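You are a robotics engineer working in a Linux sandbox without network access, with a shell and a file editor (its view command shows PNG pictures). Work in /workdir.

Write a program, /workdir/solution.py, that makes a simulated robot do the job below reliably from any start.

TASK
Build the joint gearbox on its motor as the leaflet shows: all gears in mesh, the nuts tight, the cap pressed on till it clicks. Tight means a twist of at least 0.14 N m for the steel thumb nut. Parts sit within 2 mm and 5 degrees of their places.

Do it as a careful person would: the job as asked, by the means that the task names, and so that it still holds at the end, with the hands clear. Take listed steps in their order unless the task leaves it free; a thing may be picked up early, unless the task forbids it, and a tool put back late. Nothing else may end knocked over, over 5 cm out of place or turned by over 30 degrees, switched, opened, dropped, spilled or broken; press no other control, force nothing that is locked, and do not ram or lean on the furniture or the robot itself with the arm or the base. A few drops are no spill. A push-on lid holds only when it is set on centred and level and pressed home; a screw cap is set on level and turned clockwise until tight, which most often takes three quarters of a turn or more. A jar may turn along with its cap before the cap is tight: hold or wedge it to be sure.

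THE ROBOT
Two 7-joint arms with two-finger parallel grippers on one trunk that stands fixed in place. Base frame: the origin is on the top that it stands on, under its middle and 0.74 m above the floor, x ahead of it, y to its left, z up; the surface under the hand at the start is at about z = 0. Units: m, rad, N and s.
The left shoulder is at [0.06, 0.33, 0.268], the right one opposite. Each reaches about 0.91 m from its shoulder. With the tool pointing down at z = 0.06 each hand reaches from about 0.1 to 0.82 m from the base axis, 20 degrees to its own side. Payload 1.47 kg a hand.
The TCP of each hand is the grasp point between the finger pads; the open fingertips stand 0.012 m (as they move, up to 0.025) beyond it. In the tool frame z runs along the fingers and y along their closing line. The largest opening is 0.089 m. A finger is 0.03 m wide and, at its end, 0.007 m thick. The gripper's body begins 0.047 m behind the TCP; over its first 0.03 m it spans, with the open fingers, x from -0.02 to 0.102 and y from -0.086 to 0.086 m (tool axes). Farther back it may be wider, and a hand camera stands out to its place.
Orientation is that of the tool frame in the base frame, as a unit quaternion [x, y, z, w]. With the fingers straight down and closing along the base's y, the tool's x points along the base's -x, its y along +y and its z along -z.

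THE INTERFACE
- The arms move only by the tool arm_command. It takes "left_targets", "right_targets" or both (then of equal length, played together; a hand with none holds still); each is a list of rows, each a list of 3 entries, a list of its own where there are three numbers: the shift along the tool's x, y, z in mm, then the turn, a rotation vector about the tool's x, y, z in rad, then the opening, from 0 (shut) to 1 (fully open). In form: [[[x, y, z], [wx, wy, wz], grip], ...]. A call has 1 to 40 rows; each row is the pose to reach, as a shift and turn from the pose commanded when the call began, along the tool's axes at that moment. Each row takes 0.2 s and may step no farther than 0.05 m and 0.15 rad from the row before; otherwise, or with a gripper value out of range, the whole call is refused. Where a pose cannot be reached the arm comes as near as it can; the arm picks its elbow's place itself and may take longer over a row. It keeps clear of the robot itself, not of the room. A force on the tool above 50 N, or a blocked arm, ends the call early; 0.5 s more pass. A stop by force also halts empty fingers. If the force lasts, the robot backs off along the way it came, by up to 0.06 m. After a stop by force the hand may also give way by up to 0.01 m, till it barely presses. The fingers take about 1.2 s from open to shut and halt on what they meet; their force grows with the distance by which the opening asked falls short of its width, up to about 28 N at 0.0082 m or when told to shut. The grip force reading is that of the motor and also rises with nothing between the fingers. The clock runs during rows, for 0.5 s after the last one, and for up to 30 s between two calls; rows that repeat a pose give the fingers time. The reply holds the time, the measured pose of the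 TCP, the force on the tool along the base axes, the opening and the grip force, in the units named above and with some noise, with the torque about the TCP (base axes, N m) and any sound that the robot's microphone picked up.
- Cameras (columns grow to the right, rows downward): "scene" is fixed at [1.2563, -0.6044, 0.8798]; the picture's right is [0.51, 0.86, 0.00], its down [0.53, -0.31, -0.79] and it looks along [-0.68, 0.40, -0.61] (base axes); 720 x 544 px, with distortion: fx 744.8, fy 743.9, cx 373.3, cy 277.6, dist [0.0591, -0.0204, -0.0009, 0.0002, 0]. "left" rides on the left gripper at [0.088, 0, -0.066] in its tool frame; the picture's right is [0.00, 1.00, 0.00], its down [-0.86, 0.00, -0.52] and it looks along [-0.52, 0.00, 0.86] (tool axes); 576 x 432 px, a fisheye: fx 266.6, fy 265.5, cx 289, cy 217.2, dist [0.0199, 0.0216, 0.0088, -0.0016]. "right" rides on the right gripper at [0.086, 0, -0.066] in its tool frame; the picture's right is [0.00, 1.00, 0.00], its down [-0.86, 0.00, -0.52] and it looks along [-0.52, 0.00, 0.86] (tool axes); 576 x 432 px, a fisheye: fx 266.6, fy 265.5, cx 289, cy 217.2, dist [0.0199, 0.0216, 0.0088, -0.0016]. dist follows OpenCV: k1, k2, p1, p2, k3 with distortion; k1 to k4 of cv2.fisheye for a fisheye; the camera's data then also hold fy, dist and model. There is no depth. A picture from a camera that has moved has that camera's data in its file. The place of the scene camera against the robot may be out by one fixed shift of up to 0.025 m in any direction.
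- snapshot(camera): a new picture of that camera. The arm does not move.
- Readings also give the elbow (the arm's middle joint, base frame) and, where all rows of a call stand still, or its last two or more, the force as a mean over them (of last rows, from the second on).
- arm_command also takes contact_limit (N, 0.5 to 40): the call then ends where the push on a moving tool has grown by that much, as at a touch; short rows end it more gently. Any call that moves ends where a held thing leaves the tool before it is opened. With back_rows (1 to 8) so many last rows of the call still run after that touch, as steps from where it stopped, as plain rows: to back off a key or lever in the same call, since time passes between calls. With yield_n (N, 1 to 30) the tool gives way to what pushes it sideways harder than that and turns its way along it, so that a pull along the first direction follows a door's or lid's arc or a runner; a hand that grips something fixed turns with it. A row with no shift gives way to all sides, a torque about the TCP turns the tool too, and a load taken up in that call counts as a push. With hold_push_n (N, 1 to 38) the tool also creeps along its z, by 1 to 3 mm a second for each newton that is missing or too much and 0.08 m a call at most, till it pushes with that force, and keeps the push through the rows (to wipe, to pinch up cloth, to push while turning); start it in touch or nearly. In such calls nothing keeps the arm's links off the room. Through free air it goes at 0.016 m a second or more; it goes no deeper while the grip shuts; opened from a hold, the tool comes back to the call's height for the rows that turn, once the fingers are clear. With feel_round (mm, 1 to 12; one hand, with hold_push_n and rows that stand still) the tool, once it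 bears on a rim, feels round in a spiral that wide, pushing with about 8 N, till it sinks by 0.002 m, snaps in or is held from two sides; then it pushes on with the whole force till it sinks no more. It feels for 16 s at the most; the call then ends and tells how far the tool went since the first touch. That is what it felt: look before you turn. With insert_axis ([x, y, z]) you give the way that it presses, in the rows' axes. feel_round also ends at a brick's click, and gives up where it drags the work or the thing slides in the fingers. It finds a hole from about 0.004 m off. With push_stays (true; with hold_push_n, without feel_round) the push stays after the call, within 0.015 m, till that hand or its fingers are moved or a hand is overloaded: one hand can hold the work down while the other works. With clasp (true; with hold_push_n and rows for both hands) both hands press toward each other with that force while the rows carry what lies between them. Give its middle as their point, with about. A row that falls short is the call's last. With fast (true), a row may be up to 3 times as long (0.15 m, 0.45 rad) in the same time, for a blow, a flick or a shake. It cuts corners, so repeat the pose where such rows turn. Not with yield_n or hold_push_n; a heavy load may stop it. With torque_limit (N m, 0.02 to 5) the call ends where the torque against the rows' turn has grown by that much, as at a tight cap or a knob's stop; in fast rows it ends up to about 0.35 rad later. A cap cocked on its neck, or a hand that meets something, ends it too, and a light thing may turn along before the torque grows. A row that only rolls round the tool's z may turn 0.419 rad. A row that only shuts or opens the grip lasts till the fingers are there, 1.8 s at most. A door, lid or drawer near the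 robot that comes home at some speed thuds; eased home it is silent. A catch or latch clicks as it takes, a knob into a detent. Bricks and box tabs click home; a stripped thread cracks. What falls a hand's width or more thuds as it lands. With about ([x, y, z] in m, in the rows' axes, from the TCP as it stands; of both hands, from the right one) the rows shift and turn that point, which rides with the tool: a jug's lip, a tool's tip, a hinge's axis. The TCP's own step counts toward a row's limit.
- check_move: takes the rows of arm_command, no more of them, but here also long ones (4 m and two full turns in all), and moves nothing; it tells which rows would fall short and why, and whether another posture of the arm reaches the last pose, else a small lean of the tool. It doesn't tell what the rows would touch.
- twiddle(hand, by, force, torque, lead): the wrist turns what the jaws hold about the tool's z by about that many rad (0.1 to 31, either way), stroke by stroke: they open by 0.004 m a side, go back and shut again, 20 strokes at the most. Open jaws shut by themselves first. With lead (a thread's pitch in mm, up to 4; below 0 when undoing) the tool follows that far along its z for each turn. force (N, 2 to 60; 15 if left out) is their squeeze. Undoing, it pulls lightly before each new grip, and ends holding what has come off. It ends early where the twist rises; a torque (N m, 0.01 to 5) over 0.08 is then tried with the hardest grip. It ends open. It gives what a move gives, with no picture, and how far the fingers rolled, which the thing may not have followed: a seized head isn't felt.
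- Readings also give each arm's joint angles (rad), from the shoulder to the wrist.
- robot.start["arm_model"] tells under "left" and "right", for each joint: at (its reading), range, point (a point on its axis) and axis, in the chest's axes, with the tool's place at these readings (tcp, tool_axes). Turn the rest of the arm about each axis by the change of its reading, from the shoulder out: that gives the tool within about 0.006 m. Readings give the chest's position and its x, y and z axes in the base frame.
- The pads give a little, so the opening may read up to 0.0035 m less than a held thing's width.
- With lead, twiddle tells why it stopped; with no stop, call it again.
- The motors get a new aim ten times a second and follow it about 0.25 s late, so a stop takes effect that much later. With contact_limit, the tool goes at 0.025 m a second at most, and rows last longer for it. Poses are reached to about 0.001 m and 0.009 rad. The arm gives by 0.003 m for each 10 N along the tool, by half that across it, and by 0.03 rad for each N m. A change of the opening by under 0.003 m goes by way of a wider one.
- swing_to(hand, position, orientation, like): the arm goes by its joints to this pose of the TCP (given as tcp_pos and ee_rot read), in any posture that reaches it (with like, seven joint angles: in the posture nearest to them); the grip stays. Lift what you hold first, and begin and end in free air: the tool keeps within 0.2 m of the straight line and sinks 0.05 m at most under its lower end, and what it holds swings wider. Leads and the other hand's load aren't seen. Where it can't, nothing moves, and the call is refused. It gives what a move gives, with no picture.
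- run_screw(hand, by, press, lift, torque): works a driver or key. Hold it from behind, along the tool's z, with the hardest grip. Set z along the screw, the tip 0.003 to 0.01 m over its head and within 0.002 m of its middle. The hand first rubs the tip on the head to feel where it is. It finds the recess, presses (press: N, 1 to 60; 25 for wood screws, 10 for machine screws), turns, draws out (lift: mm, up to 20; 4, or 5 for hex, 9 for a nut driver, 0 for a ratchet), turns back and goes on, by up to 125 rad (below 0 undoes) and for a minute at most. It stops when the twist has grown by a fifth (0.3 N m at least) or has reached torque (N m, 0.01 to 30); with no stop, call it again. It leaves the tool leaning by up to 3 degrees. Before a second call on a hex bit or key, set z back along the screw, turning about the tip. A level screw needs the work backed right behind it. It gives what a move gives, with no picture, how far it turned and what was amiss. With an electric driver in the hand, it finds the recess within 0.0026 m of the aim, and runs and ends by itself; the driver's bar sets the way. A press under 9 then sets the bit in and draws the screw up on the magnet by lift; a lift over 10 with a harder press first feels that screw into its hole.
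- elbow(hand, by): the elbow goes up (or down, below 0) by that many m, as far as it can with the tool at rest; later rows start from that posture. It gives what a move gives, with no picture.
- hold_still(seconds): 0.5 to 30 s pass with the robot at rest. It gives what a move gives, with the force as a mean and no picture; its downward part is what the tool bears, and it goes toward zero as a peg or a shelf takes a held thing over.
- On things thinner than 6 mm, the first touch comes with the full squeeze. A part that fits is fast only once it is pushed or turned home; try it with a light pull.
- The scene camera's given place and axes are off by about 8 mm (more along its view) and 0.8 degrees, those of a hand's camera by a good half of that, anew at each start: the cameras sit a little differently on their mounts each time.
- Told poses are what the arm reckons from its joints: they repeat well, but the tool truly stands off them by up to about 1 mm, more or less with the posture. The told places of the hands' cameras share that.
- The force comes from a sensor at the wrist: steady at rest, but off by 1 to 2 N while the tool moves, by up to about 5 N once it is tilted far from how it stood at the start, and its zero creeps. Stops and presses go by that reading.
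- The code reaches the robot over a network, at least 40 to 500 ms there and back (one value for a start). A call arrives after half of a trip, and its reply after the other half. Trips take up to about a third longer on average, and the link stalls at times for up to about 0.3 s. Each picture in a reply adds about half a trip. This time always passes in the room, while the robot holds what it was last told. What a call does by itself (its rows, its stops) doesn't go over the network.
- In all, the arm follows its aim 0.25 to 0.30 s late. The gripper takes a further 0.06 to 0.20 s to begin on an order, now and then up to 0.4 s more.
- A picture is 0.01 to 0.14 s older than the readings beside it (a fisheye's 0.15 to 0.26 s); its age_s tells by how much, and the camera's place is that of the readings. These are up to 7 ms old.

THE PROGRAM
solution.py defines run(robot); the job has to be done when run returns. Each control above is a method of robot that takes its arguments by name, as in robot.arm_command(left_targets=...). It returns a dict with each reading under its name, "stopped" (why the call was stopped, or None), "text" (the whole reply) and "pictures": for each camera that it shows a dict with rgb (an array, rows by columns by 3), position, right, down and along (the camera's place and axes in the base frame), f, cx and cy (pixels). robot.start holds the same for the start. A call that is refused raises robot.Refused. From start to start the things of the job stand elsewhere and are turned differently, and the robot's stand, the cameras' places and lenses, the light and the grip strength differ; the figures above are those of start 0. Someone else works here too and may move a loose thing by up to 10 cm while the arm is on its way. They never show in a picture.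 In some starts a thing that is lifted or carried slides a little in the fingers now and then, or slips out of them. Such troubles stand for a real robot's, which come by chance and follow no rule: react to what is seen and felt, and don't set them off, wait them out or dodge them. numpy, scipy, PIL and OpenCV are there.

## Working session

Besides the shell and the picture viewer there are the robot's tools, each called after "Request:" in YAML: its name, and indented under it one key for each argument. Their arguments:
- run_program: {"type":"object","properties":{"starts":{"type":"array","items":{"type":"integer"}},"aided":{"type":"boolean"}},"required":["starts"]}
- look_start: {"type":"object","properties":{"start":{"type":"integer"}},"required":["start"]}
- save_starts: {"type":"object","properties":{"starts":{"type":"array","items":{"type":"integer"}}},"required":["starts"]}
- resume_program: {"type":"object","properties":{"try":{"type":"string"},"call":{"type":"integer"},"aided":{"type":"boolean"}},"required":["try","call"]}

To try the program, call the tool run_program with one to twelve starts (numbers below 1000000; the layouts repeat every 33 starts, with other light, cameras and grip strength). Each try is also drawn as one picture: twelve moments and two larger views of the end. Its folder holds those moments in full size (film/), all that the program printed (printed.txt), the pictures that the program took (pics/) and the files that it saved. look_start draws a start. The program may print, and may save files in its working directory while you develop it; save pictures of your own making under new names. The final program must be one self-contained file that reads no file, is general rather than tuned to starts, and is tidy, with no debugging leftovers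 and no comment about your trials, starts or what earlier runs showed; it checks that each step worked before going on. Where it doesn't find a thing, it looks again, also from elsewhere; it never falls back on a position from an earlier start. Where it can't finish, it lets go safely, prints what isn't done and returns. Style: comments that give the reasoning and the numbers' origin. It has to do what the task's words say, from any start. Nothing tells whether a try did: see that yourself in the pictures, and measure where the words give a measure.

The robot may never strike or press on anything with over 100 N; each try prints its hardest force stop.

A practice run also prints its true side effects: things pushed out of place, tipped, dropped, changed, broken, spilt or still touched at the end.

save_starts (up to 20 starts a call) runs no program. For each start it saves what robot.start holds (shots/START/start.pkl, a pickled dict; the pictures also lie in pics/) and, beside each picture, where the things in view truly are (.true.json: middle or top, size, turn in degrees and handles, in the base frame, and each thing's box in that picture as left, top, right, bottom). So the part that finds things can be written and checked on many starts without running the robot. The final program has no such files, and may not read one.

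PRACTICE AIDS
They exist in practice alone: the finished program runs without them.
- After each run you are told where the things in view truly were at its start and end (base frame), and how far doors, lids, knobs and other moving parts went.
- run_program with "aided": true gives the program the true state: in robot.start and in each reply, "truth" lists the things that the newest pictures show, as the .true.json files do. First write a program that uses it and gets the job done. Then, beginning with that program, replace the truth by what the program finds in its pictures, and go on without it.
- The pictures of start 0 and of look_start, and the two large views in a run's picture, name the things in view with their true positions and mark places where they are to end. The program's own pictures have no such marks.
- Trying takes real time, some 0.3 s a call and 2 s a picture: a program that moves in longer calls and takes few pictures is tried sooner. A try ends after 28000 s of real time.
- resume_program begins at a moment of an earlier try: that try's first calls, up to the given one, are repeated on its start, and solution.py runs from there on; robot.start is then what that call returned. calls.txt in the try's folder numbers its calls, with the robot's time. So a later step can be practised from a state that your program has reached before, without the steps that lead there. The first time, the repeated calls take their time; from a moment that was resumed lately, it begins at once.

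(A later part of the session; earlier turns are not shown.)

```bash
cd /workdir; wc -l src/*.py dev/*.py; cat dev/mk.sh; cat src/10_head.py src/20_camera.py
```

```text
   217 src/10_head.py
   109 src/20_camera.py
   198 src/30_arm.py
   328 src/40_hand.py
   333 src/50_vision.py
   120 src/55_tumbled.py
   645 src/60_job.py
    32 dev/arm0.py
    33 dev/arm1.py
    34 dev/arm2.py
    45 dev/ba.py
    33 dev/base0.py
     5 dev/c1.py
     7 dev/c2.py
    11 dev/c3.py
    28 dev/cases.py
    71 dev/d0.py
    12 dev/f2.py
    17 dev/f3.py
    58 dev/fake.py
    31 dev/layouts.py
    73 dev/lib0.py
    39 dev/log.py
    16 dev/m1.py
    14 dev/m2.py
    43 dev/meas.py
    15 dev/mont.py
     9 dev/q1.py
    20 dev/q10.py
    22 dev/q11.py
     6 dev/q12.py
    15 dev/q13.py
    11 dev/q14.py
     6 dev/q15.py
    11 dev/q16.py
     6 dev/q2.py
    16 dev/q3.py
    11 dev/q4.py
    12 dev/q5.py
    19 dev/q6.py
    19 dev/q7.py
    17 dev/q8.py
    14 dev/q9.py
    38 dev/r1.py
    11 dev/r2.py
    17 dev/r3.py
    19 dev/s1.py
  1950 dev/sol.py
    40 dev/t1.py
    32 dev/t2.py
    28 dev/t3.py
    20 dev/t4.py
    19 dev/t5.py
    26 dev/t5h.py
    23 dev/t6.py
    13 dev/t7.py
     8 dev/t8.py
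     5 dev/v1.py
     9 dev/v3.py
    18 dev/v4.py
    23 dev/v5.py
    12 dev/v6.py
    39 dev/x1.py
    54 dev/xh.py
  5185 total
#!/bin/bash
# mk.sh [extra dev files...]: builds solution.py from the sections
cd /workdir; cat src/[0-9]*.py "$@" > solution.py; cp solution.py dev/sol.py
"""Builds the joint gearbox on its motor in the leaflet's order: ring gear, three planets, sun,
carrier plate, three thumb nuts, shaft cap.

The hand cameras are calibrated on the motor itself. Each part is then found, measured from close
by, picked up, measured again in the fingers and lowered into place by feel. Free moves are planned
in joint space against a sphere model of the arms, since the robot does not keep clear of the room.
Units are m, rad and N; places are in the base frame, whose z = 0 is the table top.
"""
import itertools
from collections import namedtuple
from contextlib import suppress
from dataclasses import dataclass, replace

import cv2
import numpy as np
from scipy import ndimage
from scipy.optimize import differential_evolution, least_squares
from scipy.sparse.csgraph import dijkstra
from scipy.spatial.transform import Rotation

MM = 0.001
UP = np.array([0.0, 0.0, 1.0])
SIDES = ("left", "right")

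# ---- The motor and the leaflet, measured in calibrated close-up pictures and by touch ----
STUD_CIRCLE = 33.75 * MM                # gears of module 2.5: 2.5 * (12 + 15) / 2
RIM_OUTER, RIM_INNER = 66.2 * MM, 61.65 * MM
RIM_TOP, TRAY_FLOOR = 56.1 * MM, 52.0 * MM
PIN_RADIUS, SHOULDER = 5.0 * MM, 76.0 * MM          # the plain part of a stud, for the planet
THREAD_RADIUS, STUD_TOP = 3.0 * MM, 92.8 * MM
SHAFT_RADIUS, SHAFT_TOP = 4.0 * MM, 94.0 * MM
PLATE_HALF, PLATE_TOP = 70.0 * MM, 10.0 * MM        # the motor's square foot
LEAFLET_WIDTH, LEAFLET_RUN, LEAFLET_HEIGHT = 0.42, 0.175, 0.265     # a sheet that leans back
BENCH_DEPTH, BENCH_WIDTH = 0.9, 1.24                # the motor stands in the middle of its bench
THIRD = 2 * np.pi / 3

# ---- The gripper, from its description and from touching the table at several openings ----
FULL_OPENING = 0.0888
FINGER_HALF_WIDTH, FINGER_THICKNESS = 15 * MM, 7 * MM
TIP_OPENINGS = np.array([0, 8.1, 21.9, 35.9, 52.9, 88.8]) * MM
TIP_LENGTHS = np.array([24.6, 25.2, 25.4, 24.9, 22.8, 12.5]) * MM   # fingertips beyond the TCP


@dataclass(frozen=True)
class Kind:
    """A kind of part, measured like the motor. Heights count from the part's foot."""
    name: str
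    radius: float
    height: float
    repeats: int        # how often its shape repeats in one turn; 0 if it is round
    width: float        # between the pads that hold it
    tips: float         # how high the fingertips hold it
    home: float         # the height of its foot in the finished gearbox

    @property
    def period(self):
        return 2 * np.pi / max(self.repeats, 1)

    @property
    def bases(self):
        return (BLOCK.height, 0.0) if self is CARRIER else (0.0,)

    def underside(self, rise):
        """How far it reaches below its middle, if its axis has that much of an upward component."""
        drums = DRUMS.get(self, [(self.radius, 0, self.height)])
        return np.max([radius * np.sqrt(np.maximum(1 - rise ** 2, 0)) + (self.height / 2 - z) * rise
                       for radius, *ends in drums for z in ends], 0)


# Each part is held as deep as the fingers can follow it home: gears by the hub, just over the teeth;
# the ring by its wall, clear of the tray's rim; the carrier between one arm's end and the fork of
# the other two, clear of the ring; a nut by its head; the cap between the nuts.
RING = Kind("ring gear", 61 * MM, 17 * MM, 42, 11.6 * MM, 6 * MM, TRAY_FLOOR)
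PLANET = Kind("planet gear", 20.8 * MM, 23 * MM, 15, 18.6 * MM, 13.5 * MM, TRAY_FLOOR)
SUN = Kind("sun gear", 17 * MM, 23 * MM, 12, 17.8 * MM, 13.5 * MM, TRAY_FLOOR)
CARRIER = Kind("carrier plate", 46 * MM, 6 * MM, 3, 64.7 * MM, -4.5 * MM, SHOULDER)
NUT = Kind("thumb nut", 10.5 * MM, 13 * MM, 0, 21 * MM, 2 * MM, SHOULDER + CARRIER.height)
CAP = Kind("shaft cap", 9 * MM, 22 * MM, 0, 17.8 * MM, 10 * MM, SHOULDER + CARRIER.height)
BLOCK = Kind("wooden block", 16 * MM, 14 * MM, 0, 0, 0, 0)      # the carrier is laid out on it
COUNTS = {RING: 1, PLANET: 3, SUN: 1, CARRIER: 1, NUT: 3, CAP: 1}      # in the leaflet's order
TEETH = 12 * MM             # the height of a planet's or the sun's teeth; the hub is above them
CARRIER_ARM = 44.5 * MM     # from its middle to the end of an arm
RING_BORE = 50.5 * MM       # the radius at the tips of the ring's teeth
# The parts that can topple, as drums (radius, from, to) with the widest first, and their bores' radii.
DRUMS = {kind: np.array(drums) * MM for kind, drums in {
    PLANET: [(20.3, 0, 12), (9.3, 12, 23)], SUN: [(16.5, 0, 12), (8.9, 12, 23)],
    NUT: [(10.3, 5, 13), (6.2, 0, 5)], CAP: [(8.9, 0, 22)]}.items()}
BORES = {PLANET: 5.2 * MM, SUN: 4.2 * MM, NUT: 3.1 * MM, CAP: 4.2 * MM}


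@dataclass(eq=False)
class Part:
    kind: Kind
    place: np.ndarray       # the middle of its foot
    angle: float = 0.0      # toward a tooth, a gap of the ring or an arm of the carrier
    tilt: tuple = (0.0, 0.0)    # then about x and y, as a rotation vector
    trust: float = 0.0      # how clearly and from how near it was seen
    examined: bool = False  # seen from several sides, so that its height and tilt are known

    @classmethod
    def at(cls, kind, place, axes):
        hinge = np.cross(UP, axes[:, 2])
        tilt = unit(hinge + [1e-9, 0, 0]) * np.arctan2(np.linalg.norm(hinge), axes[2, 2])
        return cls(kind, place, bearing(turn(-tilt) @ axes[:, 0]), tuple(tilt[:2]))

    @classmethod
    def posed(cls, kind, pose):
        return cls(kind, pose[:3], pose[3], tuple(pose[4:]))

    @property
    def pose(self):
        return np.r_[self.place, self.angle, self.tilt]

    @property
    def axes(self):
        return turn([*self.tilt, 0]) @ turn(UP * self.angle)

    @property
    def middle(self):
        return self.place + self.axes[:, 2] * self.kind.height / 2

    @property
    def slope(self):
        return np.linalg.norm(self.tilt)

    @property
    def lowest(self):
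        return self.middle[2] - self.kind.underside(np.cos(self.slope))

    @property
    def standing(self):
        """Whether it stands as it was laid out: upright on the table, or the carrier on its block."""
        return self.slope < 0.12 and np.abs(np.subtract(self.kind.bases, self.place[2])).min() < 0.003


@dataclass
class Motor:
    middle: np.ndarray      # on the table
    square: float = 0.0     # the turn of its square foot
    stud: float = 0.0       # toward its first stud

    def seat(self, stud, z):
        """The place at height z on that stud, or on the shaft if `stud` is None."""
        return self.middle + UP * z + (0 if stud is None else STUD_CIRCLE * heading(self.stud + stud * THIRD))


class Trouble(Exception):
    """A step did not work out; the text says what was seen or felt."""


class NoWay(Trouble):
    """No way was found for a move, or the robot would not make it."""


class Lost(Trouble):
    """A part was looked for all over the bench, in vain."""


class Slip(Trouble):
    """A part left the fingers, about where `part` has it."""

    def __init__(self, part):
        super().__init__(f"the {part.kind.name} slipped out of the fingers")
        self.part = part


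# ======================================= Geometry helpers =======================================

def unit(v):
    return v / np.maximum(np.linalg.norm(v, axis=-1, keepdims=True), 1e-12)


def heading(angle):
    """The level unit vector(s) at this angle from the x axis."""
    angle = np.asarray(angle, float)
    return np.stack([np.cos(angle), np.sin(angle), np.zeros_like(angle)], -1)


def bearing(v):
    return np.arctan2(v[..., 1], v[..., 0])


def wrap(angle, period=2 * np.pi):
    return (angle + period / 2) % period - period / 2


def turn(rotvec):
    return Rotation.from_rotvec(rotvec).as_matrix()


def rotvec(matrix):
    return Rotation.from_matrix(matrix).as_rotvec()


def at_height(p, z):
    return np.array([p[0], p[1], z])


def apart(a, b):
    """The level distance between places."""
    return np.linalg.norm(np.asarray(a)[..., :2] - np.asarray(b)[..., :2], axis=-1)


def pointing_down(yaw, lean=0.0):
    """Tool axes with the camera looking toward `yaw`; a lean swings the fingertips that way too."""
    return turn(np.multiply.outer(yaw, UP)) @ np.diag([-1.0, 1.0, -1.0]) @ turn([0.0, -lean, 0.0])


def yaw_of(axes):
    """The inverse of `pointing_down`, read from the closing line, which stays level."""
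    return bearing(axes[..., 1]) - np.pi / 2


def tip_length(opening):
    return float(np.interp(opening, TIP_OPENINGS, TIP_LENGTHS))


# ============================================= Pictures =============================================

class View:
    """A picture with its camera: turns places into pixels and pixels into rays."""

    def __init__(self, picture):
        self.rgb = picture["rgb"]
        self.place = np.array(picture["position"], float)
        self.axes = turn(rotvec(np.c_[picture["right"], picture["down"], picture["along"]]))
        self.focal = np.array([picture["f"], picture.get("fy", picture["f"])])
        self.centre = np.array([picture["cx"], picture["cy"]])
        self.fisheye = picture.get("model") == "fisheye"
        k = np.array(picture.get("dist", np.zeros(5)), float)
        self.lens = np.r_[(k if self.fisheye else k[[0, 1, 4]])[::-1], 1.0]     # p1, p2: under 1 px
        self.told_axes, self.tcp = self.axes, None
        self.hand = self.posture = self.opening = None      # how it was taken, to take it again
        self.grid = np.dstack(np.meshgrid(*map(np.arange, self.rgb.shape[1::-1]))).astype(np.float32)
        off_axis = np.linalg.norm((self.grid - self.centre) / self.focal, axis=-1)
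        self.known = off_axis < 1.08        # a fisheye's corners are black beyond that
        self.maps = None

    def mount(self, mount):
        """Puts a hand camera where `mount` has it: its offset from the TCP, then its small turn."""
        self.place = self.tcp + self.told_axes @ mount[:3]
        self.axes = self.told_axes @ turn(mount[3:])

    def pixels(self, points):
        local = (points - self.place) @ self.axes
        across = np.hypot(local[..., 0], local[..., 1]) + 1e-12
        slope = np.minimum(np.arctan2(across, local[..., 2]), 1.4 if self.fisheye else 0.85)
        slope = slope if self.fisheye else np.tan(slope)
        scale = slope * np.polyval(self.lens, slope ** 2) / across
        return local[..., :2] * scale[..., None] * self.focal + self.centre

    def rays(self, pixels):
        flat = (pixels - self.centre) / self.focal
        slope = bent = np.linalg.norm(flat, axis=-1, keepdims=True) + 1e-12
        for _ in range(8):
            slope = bent / np.polyval(self.lens, slope ** 2)
        slope = slope if self.fisheye else np.arctan(slope)
        return np.concatenate([flat / bent * np.sin(slope), np.cos(slope)], -1) @ self.axes.T

    def on_level(self, pixels, z):
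        """Where the pixels' rays come down to height z; far away for those that never do."""
        rays = self.rays(pixels)
        return self.place + rays * ((self.place[2] - z) / np.maximum(-rays[..., 2:], 1e-3))

    def sample(self, image, points):
        """The float image's values at the places; NaN outside the picture."""
        pixels = self.pixels(points)
        count = pixels.size // 2
        table = np.resize(pixels.astype(np.float32), (count // 1024 + 1, 1024, 2))  # remap limits a side
        values = cv2.remap(image, table, None, cv2.INTER_LINEAR, borderValue=(np.nan,) * 4)
        return values.reshape(-1, *image.shape[2:])[:count].reshape(pixels.shape[:-1] + image.shape[2:])

    def cover(self, corners):
        """The pixels that a convex solid covers. Its edges are walked, as a fisheye bends them."""
        shares = np.linspace(0, 1, 7)[:, None, None, None]
        pixels = self.pixels(corners + shares * (corners[:, None] - corners)).reshape(-1, 2)
        mask = np.zeros(self.known.shape, np.uint8)
        return cv2.fillConvexPoly(mask, cv2.convexHull(pixels.round().astype(np.int32)), 1) > 0

    def covered(self, solids):
        return np.any([self.cover(corners) for corners in solids], 0)

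    def hide_spheres(self, centres, radii):
        """Marks what lies behind these spheres as unknown. Every fourth pixel is fine enough."""
        offsets = centres - self.place
        distances = np.linalg.norm(offsets, axis=1)
        limits = np.sqrt(np.maximum(distances ** 2 - radii ** 2, 0))
        hidden = (self.rays(self.grid[2::4, 2::4]) @ offsets.T > limits).any(-1).astype(np.uint8)
        self.known &= cv2.resize(hidden, self.known.shape[::-1], interpolation=cv2.INTER_NEAREST) == 0

    def read_colours(self):
        """Makes maps from 0 to 1 of each kind's colour, NaN where the view is blocked.

        All colours are log ratios taken against the table's in the same picture, so that light and
        colour cast drop out. Against it (green over red, blue over green, brightness) the parts
        measure: ring (+.32, +.50), carrier (-1.3, -.20), sun (-.43, -.86), planet (-.24, -.10),
        anything grey (-.20, 0), cap (-.08, 0, -1.0)."""
        logs = np.log(cv2.GaussianBlur(self.rgb.astype(np.float32), (0, 0), 0.7) + 8)
        colour = np.dstack([logs[..., 1] - logs[..., 0], logs[..., 2] - logs[..., 1], logs.mean(-1)])
        lit = colour[self.known & (colour[..., 2] > np.log(45))][::7]
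        lit = lit[np.abs(lit[:, 1] - np.median(lit[:, 1])) < 0.15]
        table = np.percentile(lit[:, 0], 90)            # the table is the greenest large surface
        for _ in range(6):
            table = np.median(lit[np.abs(lit[:, 0] - table) < 0.06, 0])
        table = np.median(lit[np.abs(lit[:, 0] - table) < 0.06], 0)
        # Sheen and shadows vary over the table, so each pixel is compared with the table around it.
        plain = self.known & (np.abs(colour - table) < (0.1, 0.12, 0.9)).all(-1)
        blur = [cv2.GaussianBlur(image[::4, ::4].astype(np.float32), (0, 0), 9)
                for image in (colour * plain[..., None], plain)]
        around = (blur[0] + 0.01 * table) / (blur[1][..., None] + 0.01)
        green, blue, bright = np.moveaxis(colour - cv2.resize(around, self.known.shape[::-1]), -1, 0)

        def ramp(value, start, end):
            return np.clip((value - start) / (end - start), 0, 1)

        red, gold, not_green = ramp(green, -0.55, -0.95), ramp(blue, -0.2, -0.6), ramp(green, -0.03, -0.17)
        maps = {RING: ramp(blue, 0.1, 0.4), CARRIER: red, SUN: gold * (1 - red),
                PLANET: ramp(green + blue, -0.05, -0.35) * (1 - np.maximum(red, gold)),
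                NUT: not_green * (1 - np.maximum(red, gold)) * ramp(bright, -1.1, -0.7),
                CAP: ramp(bright, -0.3, -0.9) * ramp(np.abs(blue), 0.3, 0.15) * ramp(green, -0.6, -0.4),
                "green": green, "blue": blue, "bright": bright, "dark": -bright}
        maps["thing"] = np.maximum(not_green, maps[RING])
        self.maps = {key: np.where(self.known, image, np.nan).astype(np.float32) for key, image in maps.items()}
        return self
```

```bash
cd /workdir; cat src/30_arm.py src/40_hand.py
```

```text
# ================================== The arms and the room round them ==================================

# The left arm as capsules (link, end, end, radius), seen from its shoulder with all joints at zero;
# the right arm is its mirror image. Sizes were matched to the arms' outlines in scene pictures.
ARM_CAPSULES = [
    (0, (0, 0, -.268), (0, 0, -.268), .068), (0, (0, 0, -.22), (0, 0, -.10), .050),
    (1, (0, 0, -.06), (0, .01, 0), .050),
    (2, (0, -.075, 0), (0, -.07, .08), .048), (2, (0, -.04, .12), (0, 0, .15), .047),
    (3, (0, 0, .20), (.0525, -.025, .293), .045), (3, (.0525, .02, .293), (.0525, .02, .293), .045),
    (4, (.0525, .075, .293), (-.025, .07, .37), .046), (4, (-.025, .035, .40), (-.025, 0, .43), .045),
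    (5, (-.025, 0, .48), (-.025, .055, .58), .042), (5, (-.025, .055, .635), (-.025, .055, .635), .040),
    (6, (-.025, -.005, .635), (-.101, 0, .635), .043), (6, (-.101, 0, .68), (-.101, 0, .72), .040)]
# What an arm fills however it folds away, seen from its shoulder: its column and its turning shoulder.
ARM_ROOT = [((0, 0, -.268), (0, 0, -.26), .068), ((0, 0, -.22), (0, 0, 0), .050), ((0, 0, 0), (0, 0, .08), .123)]
# The hand in tool axes: flange, body, motor box, camera stalk, camera, knuckles.
HAND_CAPSULES = [
    ((0, 0, -.15), (0, 0, -.12), .040), ((0, -.02, -.085), (0, .02, -.085), .036),
    ((-.042, 0, -.105), (-.042, 0, -.085), .024), ((.05, 0, -.105), (.07, 0, -.087), .012),
    ((.088, 0, -.07), (.088, 0, -.07), .022), ((0, -.045, -.06), (0, .045, -.06), .020)]
# The pole between the arms, in the base frame: foot, bracket, tube, head.
POLE_CAPSULES = [
    ((0, 0, 0), (0, 0, .035), .048), ((-.06, 0, .10), (.035, 0, .10), .028),
    ((0, 0, .10), (-.19, 0, .80), .022), ((-.17, -.05, .85), (-.17, .05, .85), .070)]


def spheres_along(a, b, radius):
    """Rows of (x, y, z, radius) that fill a capsule."""
    count = 1 + int(np.ceil(np.linalg.norm(np.subtract(b, a)) / radius))
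    return np.c_[np.linspace(a, b, count), np.full(count, radius)]


def finger_spheres(opening):
    """Both fingers in tool axes: small spheres round the blades, larger ones for their links."""
    half, tip, r = opening / 2, tip_length(opening), FINGER_THICKNESS / 2
    edge = FINGER_HALF_WIDTH - r
    rows = [(x, half + r, tip - back, r) for x in (-edge, 0, edge) for back in (r, 0.012)]
    rows += [(x, half + 0.007, tip - back, 0.008) for x in (-0.008, 0.008) for back in (0.026, 0.041)]
    rows += [(0, half + 0.016, tip - 0.052, 0.016), (0, half / 2 + 0.042, tip - 0.072, 0.019)]
    rows = np.array(rows)
    return np.r_[rows, rows * [1, -1, 1, 1]]


def finger_boxes(opening):
    """Corners (tool axes) of boxes round what a hand's camera sees of it: blades, their thick
    roots, the links and the body. Matched to its pictures."""
    half, tip = opening / 2, tip_length(opening)
    boxes = [((-.016, .016), (half - .0008, half + .0075), (tip - .05, tip + .001)),
             ((-.016, .016), (half, half + .013), (tip - .05, tip - .012)),
             ((-.016, .017), (half - .002, half + .023), (tip - .09, tip - .031)),
             ((-.016, .017), (half, .075), (-.07, tip - .046)), ((-.02, .03), (0, .075), (-.08, -.036))]
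    corners = [np.array(list(itertools.product(*box))) for box in boxes]
    return corners + [box * [1, -1, 1] for box in corners]


class Arm:
    """Kinematics and shape of one arm. The methods take many postures at once, one to a row."""

    def __init__(self, side, start):
        model, chest = start["arm_model"][side], np.array(start["chest position"])
        points, axes = np.array(model["point"]) + chest, unit(np.array(model["axis"]))
        tcp, tool = np.array(model["tcp"]) + chest, np.array(model["tool_axes"]).T
        for j in reversed(range(7)):        # undo each joint's reading: this gives the zero posture
            back = turn(-model["at"][j] * axes[j])
            points[j + 1:] = (points[j + 1:] - points[j]) @ back.T + points[j]
            axes[j + 1:] = axes[j + 1:] @ back.T
            tcp, tool = back @ (tcp - points[j]) + points[j], back @ tool
        self.points, self.axes, self.zero_tcp, self.zero_tool = points, axes, tcp, turn(rotvec(tool))
        self.shoulder, self.limits = points[0], np.array(model["range"])
        mirror = [1, 1 if side == "left" else -1, 1, 1]
        self.body = [(link, spheres_along(a, b, r) * mirror + np.r_[self.shoulder, 0])
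                     for link, a, b, r in ARM_CAPSULES]
        self.hand = np.vstack([spheres_along(*capsule) for capsule in HAND_CAPSULES])

    def links(self, q):
        """How each of the eight links is turned and shifted from the zero posture."""
        turns, shifts = [np.tile(np.eye(3), (len(q), 1, 1))], [np.zeros((len(q), 3))]
        for j, (point, axis) in enumerate(zip(self.points, self.axes)):
            joint = turn(q[:, j:j + 1] * axis)
            shifts.append(shifts[-1] + np.einsum("nij,nj->ni", turns[-1], point - joint @ point))
            turns.append(turns[-1] @ joint)
        return turns, shifts

    def tool(self, q):
        turns, shifts = self.links(np.atleast_2d(q))
        return turns[7] @ self.zero_tcp + shifts[7], turns[7] @ self.zero_tool

    def spheres(self, q, opening, load=None):
        """Centres, radii and link numbers of the arm's spheres; 8 marks fingers and `load`."""
        turns, shifts = self.links(np.atleast_2d(q))
        ends = finger_spheres(opening) if load is None else np.r_[finger_spheres(opening), load]
        groups = self.body + [(link, np.c_[s[:, :3] @ self.zero_tool.T + self.zero_tcp, s[:, 3]])
                              for link, s in ((7, self.hand), (8, ends))]
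        centres = [s[:, :3] @ turns[min(link, 7)].transpose(0, 2, 1) + shifts[min(link, 7)][:, None]
                   for link, s in groups]
        return (np.concatenate(centres, 1), np.concatenate([s[:, 3] for _, s in groups]),
                np.concatenate([np.full(len(s), link) for link, s in groups]))

    def guess(self, places, swivel):
        """Elbow-up postures that face the places, to start `solve` from."""
        q = np.tile([0.0, 0.4, 0.0, 1.9, 0.0, 0.9, 0.0], (len(places), 1))
        q[:, 0] = bearing(places - self.shoulder) * self.axes[0, 2] - 0.8 * swivel
        q[:, 2] = swivel
        return q

    def folded(self):
        """Postures with the hand high and near the shoulder, all round its front half."""
        angles, radii, heights, swivels = np.array(list(itertools.product(
            np.radians(np.arange(-120, 121, 15)), (0.28, 0.42), (0.34, 0.44), (0.0, 0.7, -0.7)))).T
        places = at_height(self.shoulder, 0) + heading(angles) * radii[:, None] + np.outer(heights, UP)
        q, good = self.solve(places, pointing_down(angles + np.pi), self.guess(places, swivels))
        return q[good]

    def solve(self, places, axes, seed):
        """Postures for the tool poses, and which are valid. Joint 3 stays as in the seed: that
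        fixes the elbow, the arm's one spare freedom."""
        q, free = np.array(seed, float), [0, 1, 3, 4, 5, 6]
        for _ in range(30):
            turns, shifts = self.links(q)
            tcp, tool = turns[7] @ self.zero_tcp + shifts[7], turns[7] @ self.zero_tool
            roll = np.einsum("nji,njk->nik", tool, axes)       # joint 7 alone takes up the roll
            q[:, 6] += self.axes[6, 2] * np.arctan2(roll[:, 1, 0] - roll[:, 0, 1], roll[:, 0, 0] + roll[:, 1, 1])
            miss = np.c_[places - tcp, 0.3 * np.cross(tool[:, :, 2], axes[:, :, 2])]
            if np.abs(miss).max() < 2e-5:
                break
            spin = np.stack([turns[j] @ self.axes[j] for j in free], -1)
            lever = np.stack([tcp - turns[j] @ self.points[j] - shifts[j] for j in free], -1)
            jacobian = np.concatenate([np.cross(spin, lever, axis=1), 0.3 * spin], 1)
            across = jacobian.transpose(0, 2, 1)
            step = np.linalg.solve(across @ jacobian + 2e-4 * np.eye(6), across @ miss[..., None])[..., 0]
            q[:, free] += step / np.maximum(1, np.abs(step).max(1, keepdims=True) / 0.5)
        q[:, 0::2] = wrap(q[:, 0::2])
        inside = ((q > self.limits[:, 0] + 0.12) & (q < self.limits[:, 1] - 0.12)).all(1)
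        bent = q[:, 3] > 0.60       # the elbow is straight at 0.40; near there it can't follow a line
        return q, (np.abs(miss).max(1) < 5e-4) & inside & bent


class Room:
    """What the arms must stay clear of."""

    def __init__(self):
        self.motor = None       # a Motor
        self.leaflet = None     # (middle of its lower edge, level direction in which it leans)
        self.wall = None        # (level direction toward it, its distance from the origin)
        self.doubt = 0.0        # how far these three may be off
        self.parts = []         # what lies loose on the table

    def distance(self, points):
        """From each point to the nearest of wall, leaflet, motor and pole."""
        z = points[..., 2]
        foot, back = self.leaflet
        along, behind = (points - foot) @ np.cross(UP, back), (points - foot) @ back
        face = (z * LEAFLET_RUN - behind * LEAFLET_HEIGHT) / np.hypot(LEAFLET_RUN, LEAFLET_HEIGHT)
        profile = np.max([face, z - LEAFLET_HEIGHT, -behind, behind - LEAFLET_RUN - 0.02], 0)
        square = np.abs((points - self.motor.middle) @ turn(UP * self.motor.square))[..., :2].max(-1)
        radial = apart(points, self.motor.middle)
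        gaps = [self.wall[1] - points @ self.wall[0],
                outside(profile, np.abs(along) - LEAFLET_WIDTH / 2),
                outside(square - PLATE_HALF, z - PLATE_TOP),
                outside(radial - RIM_OUTER, z - TRAY_FLOOR - RING.height),
                outside(radial - CARRIER.radius, z - NUT.home - NUT.height)]
        pole = [capsule_distance(points, *capsule) for capsule in POLE_CAPSULES]
        return np.minimum(np.min(gaps, 0) - self.doubt, np.min(pole, 0))

    def solids(self):
        """Corners of convex hulls round the motor's foot, its body and the leaflet, a little large."""
        foot, back = self.leaflet
        plate = (PLATE_HALF + 0.003) * np.sqrt(2) * heading(self.motor.square + np.pi / 4 + np.arange(4) * np.pi / 2)
        drum = (RIM_OUTER + 0.003) * heading(np.arange(12) * np.pi / 6)
        profile = [(-0.008, 0), (LEAFLET_RUN, LEAFLET_HEIGHT + 0.012), (LEAFLET_RUN + 0.05, 0)]
        sheet = [foot + run * back + z * UP + side * (LEAFLET_WIDTH / 2 + 0.008) * np.cross(UP, back)
                 for run, z in profile for side in (-1, 1)]
        return [self.motor.middle + np.r_[plate, plate + UP * PLATE_TOP],
                self.motor.middle + np.r_[drum, drum + UP * SHOULDER, drum * 0.7 + UP * 0.1], np.array(sheet)]

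    def part_distance(self, points, but=None):
        """From each point to the nearest loose part, each taken as a drum."""
        gaps = [outside(apart(points, part.middle) - part.kind.radius,
                        points[..., 2] - part.middle[2] - part.kind.height / 2)
                for part in self.parts if part is not but]
        return np.min(gaps + [np.ones(points.shape[:-1])], 0)


def outside(a, b):
    """Distance to a solid bounded in two crossed directions, from the distances beyond each bound."""
    return np.hypot(np.maximum(a, 0), np.maximum(b, 0)) + np.minimum(np.maximum(a, b), 0)


def capsule_distance(points, a, b, radius):
    offset, span = points - a, np.subtract(b, a)
    share = np.clip(offset @ span / (span @ span), 0, 1)
    return np.linalg.norm(offset - share[..., None] * span, axis=-1) - radius


def sphere_distance(points, centres, radii):
    """From each point to the nearest of these spheres."""
    squares = ((points ** 2).sum(-1)[..., None] + (centres ** 2).sum(-1)[..., None, :]
               - 2 * points @ np.swapaxes(centres, -1, -2))
    return (np.sqrt(np.maximum(squares, 0)) - radii).min(-1)
# ============================================== Moving ==============================================

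# Clearances for the arm's links, the hand and the fingers: on the way, and when working on a part.
TRAVEL_MARGINS, WORK_MARGINS = (0.02, 0.02, 0.02), (0.015, 0.006, 0.002)
JOINT_WEIGHTS = np.array([1.0, 1.0, 0.8, 0.8, 0.4, 0.4, 0.15])      # roughly what each joint sweeps
ROW_TURN = 0.14                                                     # just under a row's limit
SWIVELS = (0.0, 0.6, -0.6, 1.2, -1.2)                               # values to try for joint 3


Reach = namedtuple("Reach", "hand cost index place axes posture")     # the posture is above the place
Hold = namedtuple("Hold", "kind place axes")                          # a part's pose in tool axes


class Hand:
    """One arm with its gripper and camera."""

    def __init__(self, robot, side, room):
        self.robot, self.side, self.room, self.arm = robot, side, room, Arm(side, robot.start)
        self.other = None
        self.read(robot.start)
        self.aim, self.jaws = (self.place, self.axes), self.width   # what was last commanded
        self.held = None        # a Hold
        self.motor = None       # the motor as this arm's own reckoning has it
        self.sounds = ""
        self.dead_ends = []     # postures to which no way was found
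        self.folded = self.arm.folded()
        view = View(robot.start["pictures"][side])
        self.mount = self.told_mount = np.r_[(view.place - self.place) @ view.axes, np.zeros(3)]

    # ---- Readings ----

    def read(self, reply):
        self.place = np.array(reply[self.side + "_tcp_pos"])
        self.axes = Rotation.from_quat(reply[self.side + "_ee_rot"]).as_matrix()
        self.q = np.array(reply[self.side + "_joint angles"])
        self.width = reply[self.side + "_grip_width"]

    def call(self, control, **arguments):
        try:
            reply = control(**arguments)
        except self.robot.Refused as refusal:
            raise NoWay(f"the robot refused a move: {refusal}") from refusal
        self.read(reply)
        self.sounds += str(reply.get("heard", ""))
        if self.held and ("left the tool" in (reply["stopped"] or "") or self.width < RING.width / 2):
            part, self.held, self.aim = self.holding(), None, (self.place, self.axes)
            raise Slip(part)
        return reply

    def hold(self, part):
        self.held = Hold(part.kind, (part.place - self.place) @ self.axes, self.axes.T @ part.axes)

    def holding(self):
        return Part.at(self.held.kind, self.place + self.axes @ self.held.place, self.axes @ self.held.axes)

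    def shape(self, q=None, opening=None):
        """The spheres of the arm and of what it holds."""
        load = None
        if self.held is not None:
            kind, size = self.held.kind, max(self.held.kind.height / 2, 0.012)
            centres = max(kind.radius - size, 0) * heading(np.arange(8) * np.pi / 4) + UP * kind.height / 2
            load = np.c_[self.held.place + centres @ self.held.axes.T, [size] * 8]
        return self.arm.spheres(self.q if q is None else q, opening or max(self.width, self.jaws), load)

    def view(self, picture, own=True):
        """A picture of this hand's camera (or of the scene's), with the robot masked out of it."""
        view = View(picture)
        centres, radii, links = (np.concatenate([a[0] if a.ndim > 1 else a for a in pair])
                                 for pair in zip(self.shape(), self.other.shape()))
        keep = np.ones(len(radii), bool)
        if own:
            view.tcp, view.hand, view.posture, view.opening = self.place, self, self.q, self.jaws
            view.mount(self.mount)
            keep[:len(self.shape()[1])] = self.shape()[2] < 6
            view.known &= ~view.covered(self.place + corners @ self.axes.T for corners in finger_boxes(self.width))
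        pole = np.vstack([spheres_along(*capsule) for capsule in POLE_CAPSULES])
        view.hide_spheres(np.r_[centres[keep], pole[:, :3]], np.r_[radii[keep] + 0.008, pole[:, 3] + 0.004])
        return view.read_colours()

    def look(self):
        """A fisheye's picture is up to 0.26 s old, so the arm rests before it."""
        self.call(self.robot.hold_still, seconds=0.5)
        return self.view(self.robot.snapshot(camera=self.side)["pictures"][self.side])

    # ---- Straight moves ----

    def line(self, place, axes, step, rest=0):
        """Tool poses along a line from the commanded one, and `rest` more at its end."""
        shift, spin = place - self.aim[0], rotvec(self.aim[1].T @ axes)
        count = np.ceil(max(1, np.linalg.norm(shift) / step, np.linalg.norm(spin) / ROW_TURN))
        count = int(min(count, 40 - rest))
        shares = np.minimum(np.arange(1, count + rest + 1) / count, 1)[:, None]
        return self.aim[0] + shares * shift, self.aim[1] @ turn(shares * spin)

    def rows(self, places, axes):
        shifts, spins = (places - self.aim[0]) @ self.aim[1] / MM, rotvec(self.aim[1].T @ axes)
        grip = float(np.clip(self.jaws / FULL_OPENING, 0, 1))
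        return {self.side + "_targets": [[shift, spin, grip] for shift, spin in zip(shifts.tolist(), spins.tolist())]}

    def play(self, places, axes, **options):
        """One call through these tool poses. Returns why it stopped early, or ""."""
        stopped = self.call(self.robot.arm_command, **self.rows(places, axes), **options)["stopped"] or ""
        # Stops, pushes and short rows move the commanded pose; the measured one then stands for it.
        arrived = not stopped and self.is_at(places[-1], axes[-1])
        self.aim = (places[-1], axes[-1]) if arrived else (self.place, self.axes)
        return stopped

    def move(self, place=None, axes=None, step=0.025, rest=0, **options):
        place = self.aim[0] if place is None else place
        axes = self.aim[1] if axes is None else axes
        return self.play(*self.line(place, axes, step, rest), **options)

    def is_at(self, place, axes):
        """Within what the arm is said to reach: about 1 mm and 0.009 rad."""
        return np.linalg.norm(self.place - place) < 1.6 * MM and np.linalg.norm(rotvec(self.axes.T @ axes)) < 0.014

    def go(self, place, axes=None, **options):
        """Moves along a line and makes sure that the hand arrives."""
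        axes = self.aim[1] if axes is None else axes
        for _ in range(3):
            stopped = self.move(place, axes, **options)
            if self.is_at(place, axes):
                return
            if stopped:
                break
        raise Trouble(f"the {self.side} hand stopped {np.linalg.norm(self.place - place) / MM:.0f} mm short")

    def lower(self, place, axes, gap, limit):
        """Comes straight down to a pose, by feel over the last `gap`. The joints stick a little, so
        what the hand misses by on the way down is taken off the aim. Returns how high it stopped."""
        self.go(place + UP * gap, axes)
        miss = (self.place - self.aim[0]) * [1, 1, 0]
        self.move(place - miss, self.aim[1] @ self.axes.T @ axes, step=0.002, contact_limit=limit)
        return self.place[2] - place[2]

    def wiggle(self, angle):
        """Turns the held part that far each way about its own axis and back, under a light push."""
        turns = angle * np.sin(np.linspace(0, 2 * np.pi, 25)[1:])
        self.call(self.robot.arm_command, hold_push_n=3, about=self.held.place.tolist(),
                  **{self.side + "_targets": [[[0, 0, 0], [0, 0, float(t)], 0.0] for t in turns]})
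        self.aim = (self.place, self.axes)

    def twiddle(self, **options):
        reply = self.call(self.robot.twiddle, hand=self.side, **options)
        self.aim, self.jaws = (self.place, self.axes), self.width
        return reply

    def can_go(self, place, axes):
        return "fall short" not in self.robot.check_move(**self.rows(*self.line(place, axes, 0.025)))["text"]

    def grip(self, opening):
        self.jaws = opening
        self.move(rest=1)

    # ---- Planned moves ----

    def slack(self, q, work=False, but=None, opening=None):
        """For each posture and sphere, the clearance beyond its margin. On the way the table counts
        as high as the tallest part, for any that nobody has seen; at work only the known ones do,
        `but` for the part or the motor that the fingers are meant to touch."""
        centres, radii, links = self.shape(q, opening)
        outer, inner = links >= 6, links <= 2
        gaps = self.room.distance(centres)
        if work:
            floor = np.where(links == 8, np.inf, centres[..., 2])
            gaps = np.min([gaps, floor, self.room.part_distance(centres, but)], 0)
            if but is self.room.motor:
                gaps[:, links == 8] = np.inf
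        else:
            gaps = np.minimum(gaps, centres[..., 2] - PLANET.height)
        for capsule in ARM_ROOT:
            gaps = np.minimum(gaps, capsule_distance(centres - self.other.arm.shoulder, *capsule))
        own = sphere_distance(centres[:, outer], centres[:, inner], radii[inner])
        gaps[:, outer] = np.minimum(gaps[:, outer], own)
        margins = np.array(WORK_MARGINS if work else TRAVEL_MARGINS)[np.clip(links - 6, 0, 2)]
        return (gaps - radii - margins)[:, links >= 2]

    def reach(self, places, axes, rise=0.0, but=None, extra=0.0, opening=None):
        """The best of several tool poses, or None. The hand must be free to come straight down to
        it from `rise` above. Costs: the caller's `extra`, a swung elbow, a long way, a tight spot
        and a wrist near its stop."""
        for swivels in (SWIVELS[:1], SWIVELS[1:]):
            index = np.tile(np.arange(len(places)), len(swivels))
            seed = self.arm.guess(places[index], np.repeat(swivels, len(places)))
            upper, good = self.arm.solve(places[index] + UP * rise, axes[index], seed)
            index, upper = index[good], upper[good]
            if not len(index):
                continue
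            lower, good = self.arm.solve(places[index], axes[index], upper)
            slack = np.minimum(self.slack(lower, True, but, opening), self.slack(upper, True, None, opening)).min(1)
            cost = (np.broadcast_to(extra, len(places))[index] + np.abs(upper[:, 2])
                    + 0.5 * np.linalg.norm((upper - self.q) * JOINT_WEIGHTS, axis=1)
                    + 40 * np.maximum(0.015 - slack, 0) + np.maximum(np.abs(upper[:, 6]) - 2.5, 0))
            for posture in self.dead_ends:
                cost += 2 * (np.abs(upper - posture).max(1) < 0.4)
            cost[~good | (slack < 0) | (np.abs(lower - upper).max(1) > 1.0)] = np.inf
            if np.isfinite(cost.min()):
                best = cost.argmin()
                return Reach(self, cost[best], index[best], places[index[best]], axes[index[best]], upper[best])
        return None

    def detours(self, ends):
        """Postures to pass through: the ends raised or with the elbow swung, and the folded ones."""
        found = [self.folded[self.folded[:, 2] == 0]]
        for q, far in (ends, ends[::-1]):
            place, axes = self.arm.tool(q)
            grid = np.array(list(itertools.product((0.0, 0.03, 0.07, 0.13, 0.22), (0.0, 0.5, 1.0))))
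            seed = np.tile(q, (len(grid), 1))
            seed[:, 0], seed[:, 2] = q[0] + 0.8 * grid[:, 1] * q[2], q[2] * (1 - grid[:, 1])
            raised, good = self.arm.solve(place + UP * grid[:, :1], np.repeat(axes, len(grid), 0), seed)
            found += [raised[good], np.c_[raised[good, :6], np.full(good.sum(), far[6])]]
        return np.unique(np.vstack(found).round(2), axis=0)

    def route(self, goal, mind_other):
        """A chain of postures from here to `goal`, with free straight joint moves between them."""
        theirs, their_radii, _ = self.other.shape()

        def slack(q):
            result = self.slack(q)
            if mind_other:
                centres, radii, links = self.shape(q)
                result = np.minimum(result, (sphere_distance(centres, theirs[0], their_radii) - radii - 0.02)[:, links >= 2])
            return result

        # Where an end is already tight, each sphere must only come no nearer than it is there.
        ends = np.array([self.q, goal])
        least = np.minimum(slack(ends).min(0) - 0.002, 0)
        if (slack(between(*ends)) >= least).all():
            return ends
        nodes = self.detours(ends)
        nodes = np.vstack([ends, nodes[(slack(nodes) >= least).all(1)]])
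        cost = 0.3 + np.linalg.norm((nodes[:, None] - nodes) * JOINT_WEIGHTS, axis=-1)
        free = set()
        for _ in range(300):
            lengths, before = dijkstra(cost, indices=1, return_predecessors=True)
            if np.isinf(lengths[0]):
                break
            chain = [0]
            while chain[-1] != 1:
                chain.append(before[chain[-1]])
            for a, b in zip(chain, chain[1:]):
                if (a, b) not in free and not (slack(between(nodes[a], nodes[b])) >= least).all():
                    cost[a, b] = cost[b, a] = np.inf
                    break
                free.add((a, b))
            else:
                return nodes[chain]
        raise NoWay(f"no free way was found for the {self.side} arm")

    def swing(self, q):
        (place,), (axes,) = self.arm.tool(q)
        reply = self.call(self.robot.swing_to, hand=self.side, position=place.tolist(),
                          orientation=Rotation.from_matrix(axes).as_quat().tolist(), like=q.tolist())
        self.aim = (place, axes) if self.is_at(place, axes) else (self.place, self.axes)
        if reply["stopped"] or np.linalg.norm(self.place - place) > 0.01:
            raise Trouble(f"the {self.side} arm did not finish a swing: {reply['stopped']}")

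    def follow(self, chain):
        """Swings along the chain in pieces short enough that the robot takes them as they are."""
        for a, b in zip(chain, chain[1:]):
            for q in np.linspace(a, b, 2 + int(np.abs(b - a)[:4].max() / 0.9))[1:]:
                self.swing(q)

    def glide(self, chain):
        """Follows the chain at 0.1 m/s, as a swing would fling a part that comes loose. Rows leave
        the elbow to the robot, so between calls it is put back if it has strayed."""
        postures = np.vstack([between(a, b) for a, b in zip(chain, chain[1:])])
        places, axes = self.arm.tool(postures)
        steps = np.max([np.linalg.norm(np.diff(places, axis=0), axis=1) / 0.02,
                        np.linalg.norm(rotvec(axes[:-1].transpose(0, 2, 1) @ axes[1:]), axis=1) / (0.9 * ROW_TURN),
                        np.abs(np.diff(postures[:, 2])) / 0.04], 0)
        progress = np.r_[0, np.cumsum(steps + 1e-6)]
        marks = np.linspace(0, progress[-1], 2 + int(progress[-1]))[1:]
        postures = np.transpose([np.interp(marks, progress, joint) for joint in postures.T])
        for some in np.array_split(postures, 1 + len(postures) // 13):
            stopped = self.play(*self.arm.tool(some))
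            if stopped:
                raise Trouble(f"the {self.side} arm was stopped on its way: {stopped}")
            note("glide", len(some), self.q - some[-1], "%.2f" % np.linalg.norm((self.q - some[-1]) * JOINT_WEIGHTS))
            if np.linalg.norm((self.q - some[-1]) * JOINT_WEIGHTS) > 0.25:
                self.swing(some[-1])

    def travel(self, goal):
        """Goes to a posture, after the other arm has made way if it must."""
        try:
            chain = self.route(goal, mind_other=False)
            swept = np.vstack([between(a, b)[::3] for a, b in zip(chain, chain[1:])] + [goal])
            centres, radii, links = self.shape(swept)
            keep = (links >= 3) & (radii > 0.015)
            self.other.make_way(centres[:, keep].reshape(-1, 3), np.tile(radii[keep], len(swept)))
            self.set_out(goal)
        except NoWay:
            self.dead_ends.append(goal)
            raise

    def set_out(self, goal):
        """Where the robot refuses, it may want more free air round the hand than this plan does."""
        go_along, chain = self.glide if self.held else self.follow, self.route(goal, mind_other=True)
        try:
            go_along(chain)
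        except NoWay:
            self.move(at_height(self.place, np.clip(0.22, self.place[2], self.place[2] + 0.07)))
            go_along(self.route(goal, mind_other=True))

    def make_way(self, centres, radii):
        """Folds the arm away from these spheres. The robot steers an elbow off the other arm from
        about 0.1 m on, which would spoil the planned postures."""
        options = np.vstack([self.q, self.folded])
        options = options[np.r_[True, self.slack(self.folded).min(1) > 0]]
        mine, my_radii, links = self.shape(options)
        if (sphere_distance(mine[0], centres, radii) - my_radii)[links >= 3].min() > 0.1:
            return
        gaps = np.array([sphere_distance(one, centres, radii) for one in mine]) - my_radii
        gaps = np.stack([gaps[:, links == link].min(1) for link in range(3, 9)], 1)
        cost = 100 * (np.maximum(0.2 - gaps, 0) ** 2).sum(1) + np.linalg.norm((options - self.q) * JOINT_WEIGHTS, axis=1) / 10
        better = np.flatnonzero(cost < cost[0] - 0.2)
        least = min(self.slack(self.q).min(), 0) - 0.002
        roundabout = [self.slack(between(self.q, options[i])[::3]).min() < least for i in better]
        for best in better[np.argsort(cost[better] + roundabout)[:8]]:
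            with suppress(NoWay):
                return self.set_out(options[best])


def between(a, b):
    """Postures along a straight joint move, so close that no sphere jumps more than about 25 mm."""
    return np.linspace(a, b, 2 + int(np.linalg.norm((b - a) * JOINT_WEIGHTS) / 0.03))
```

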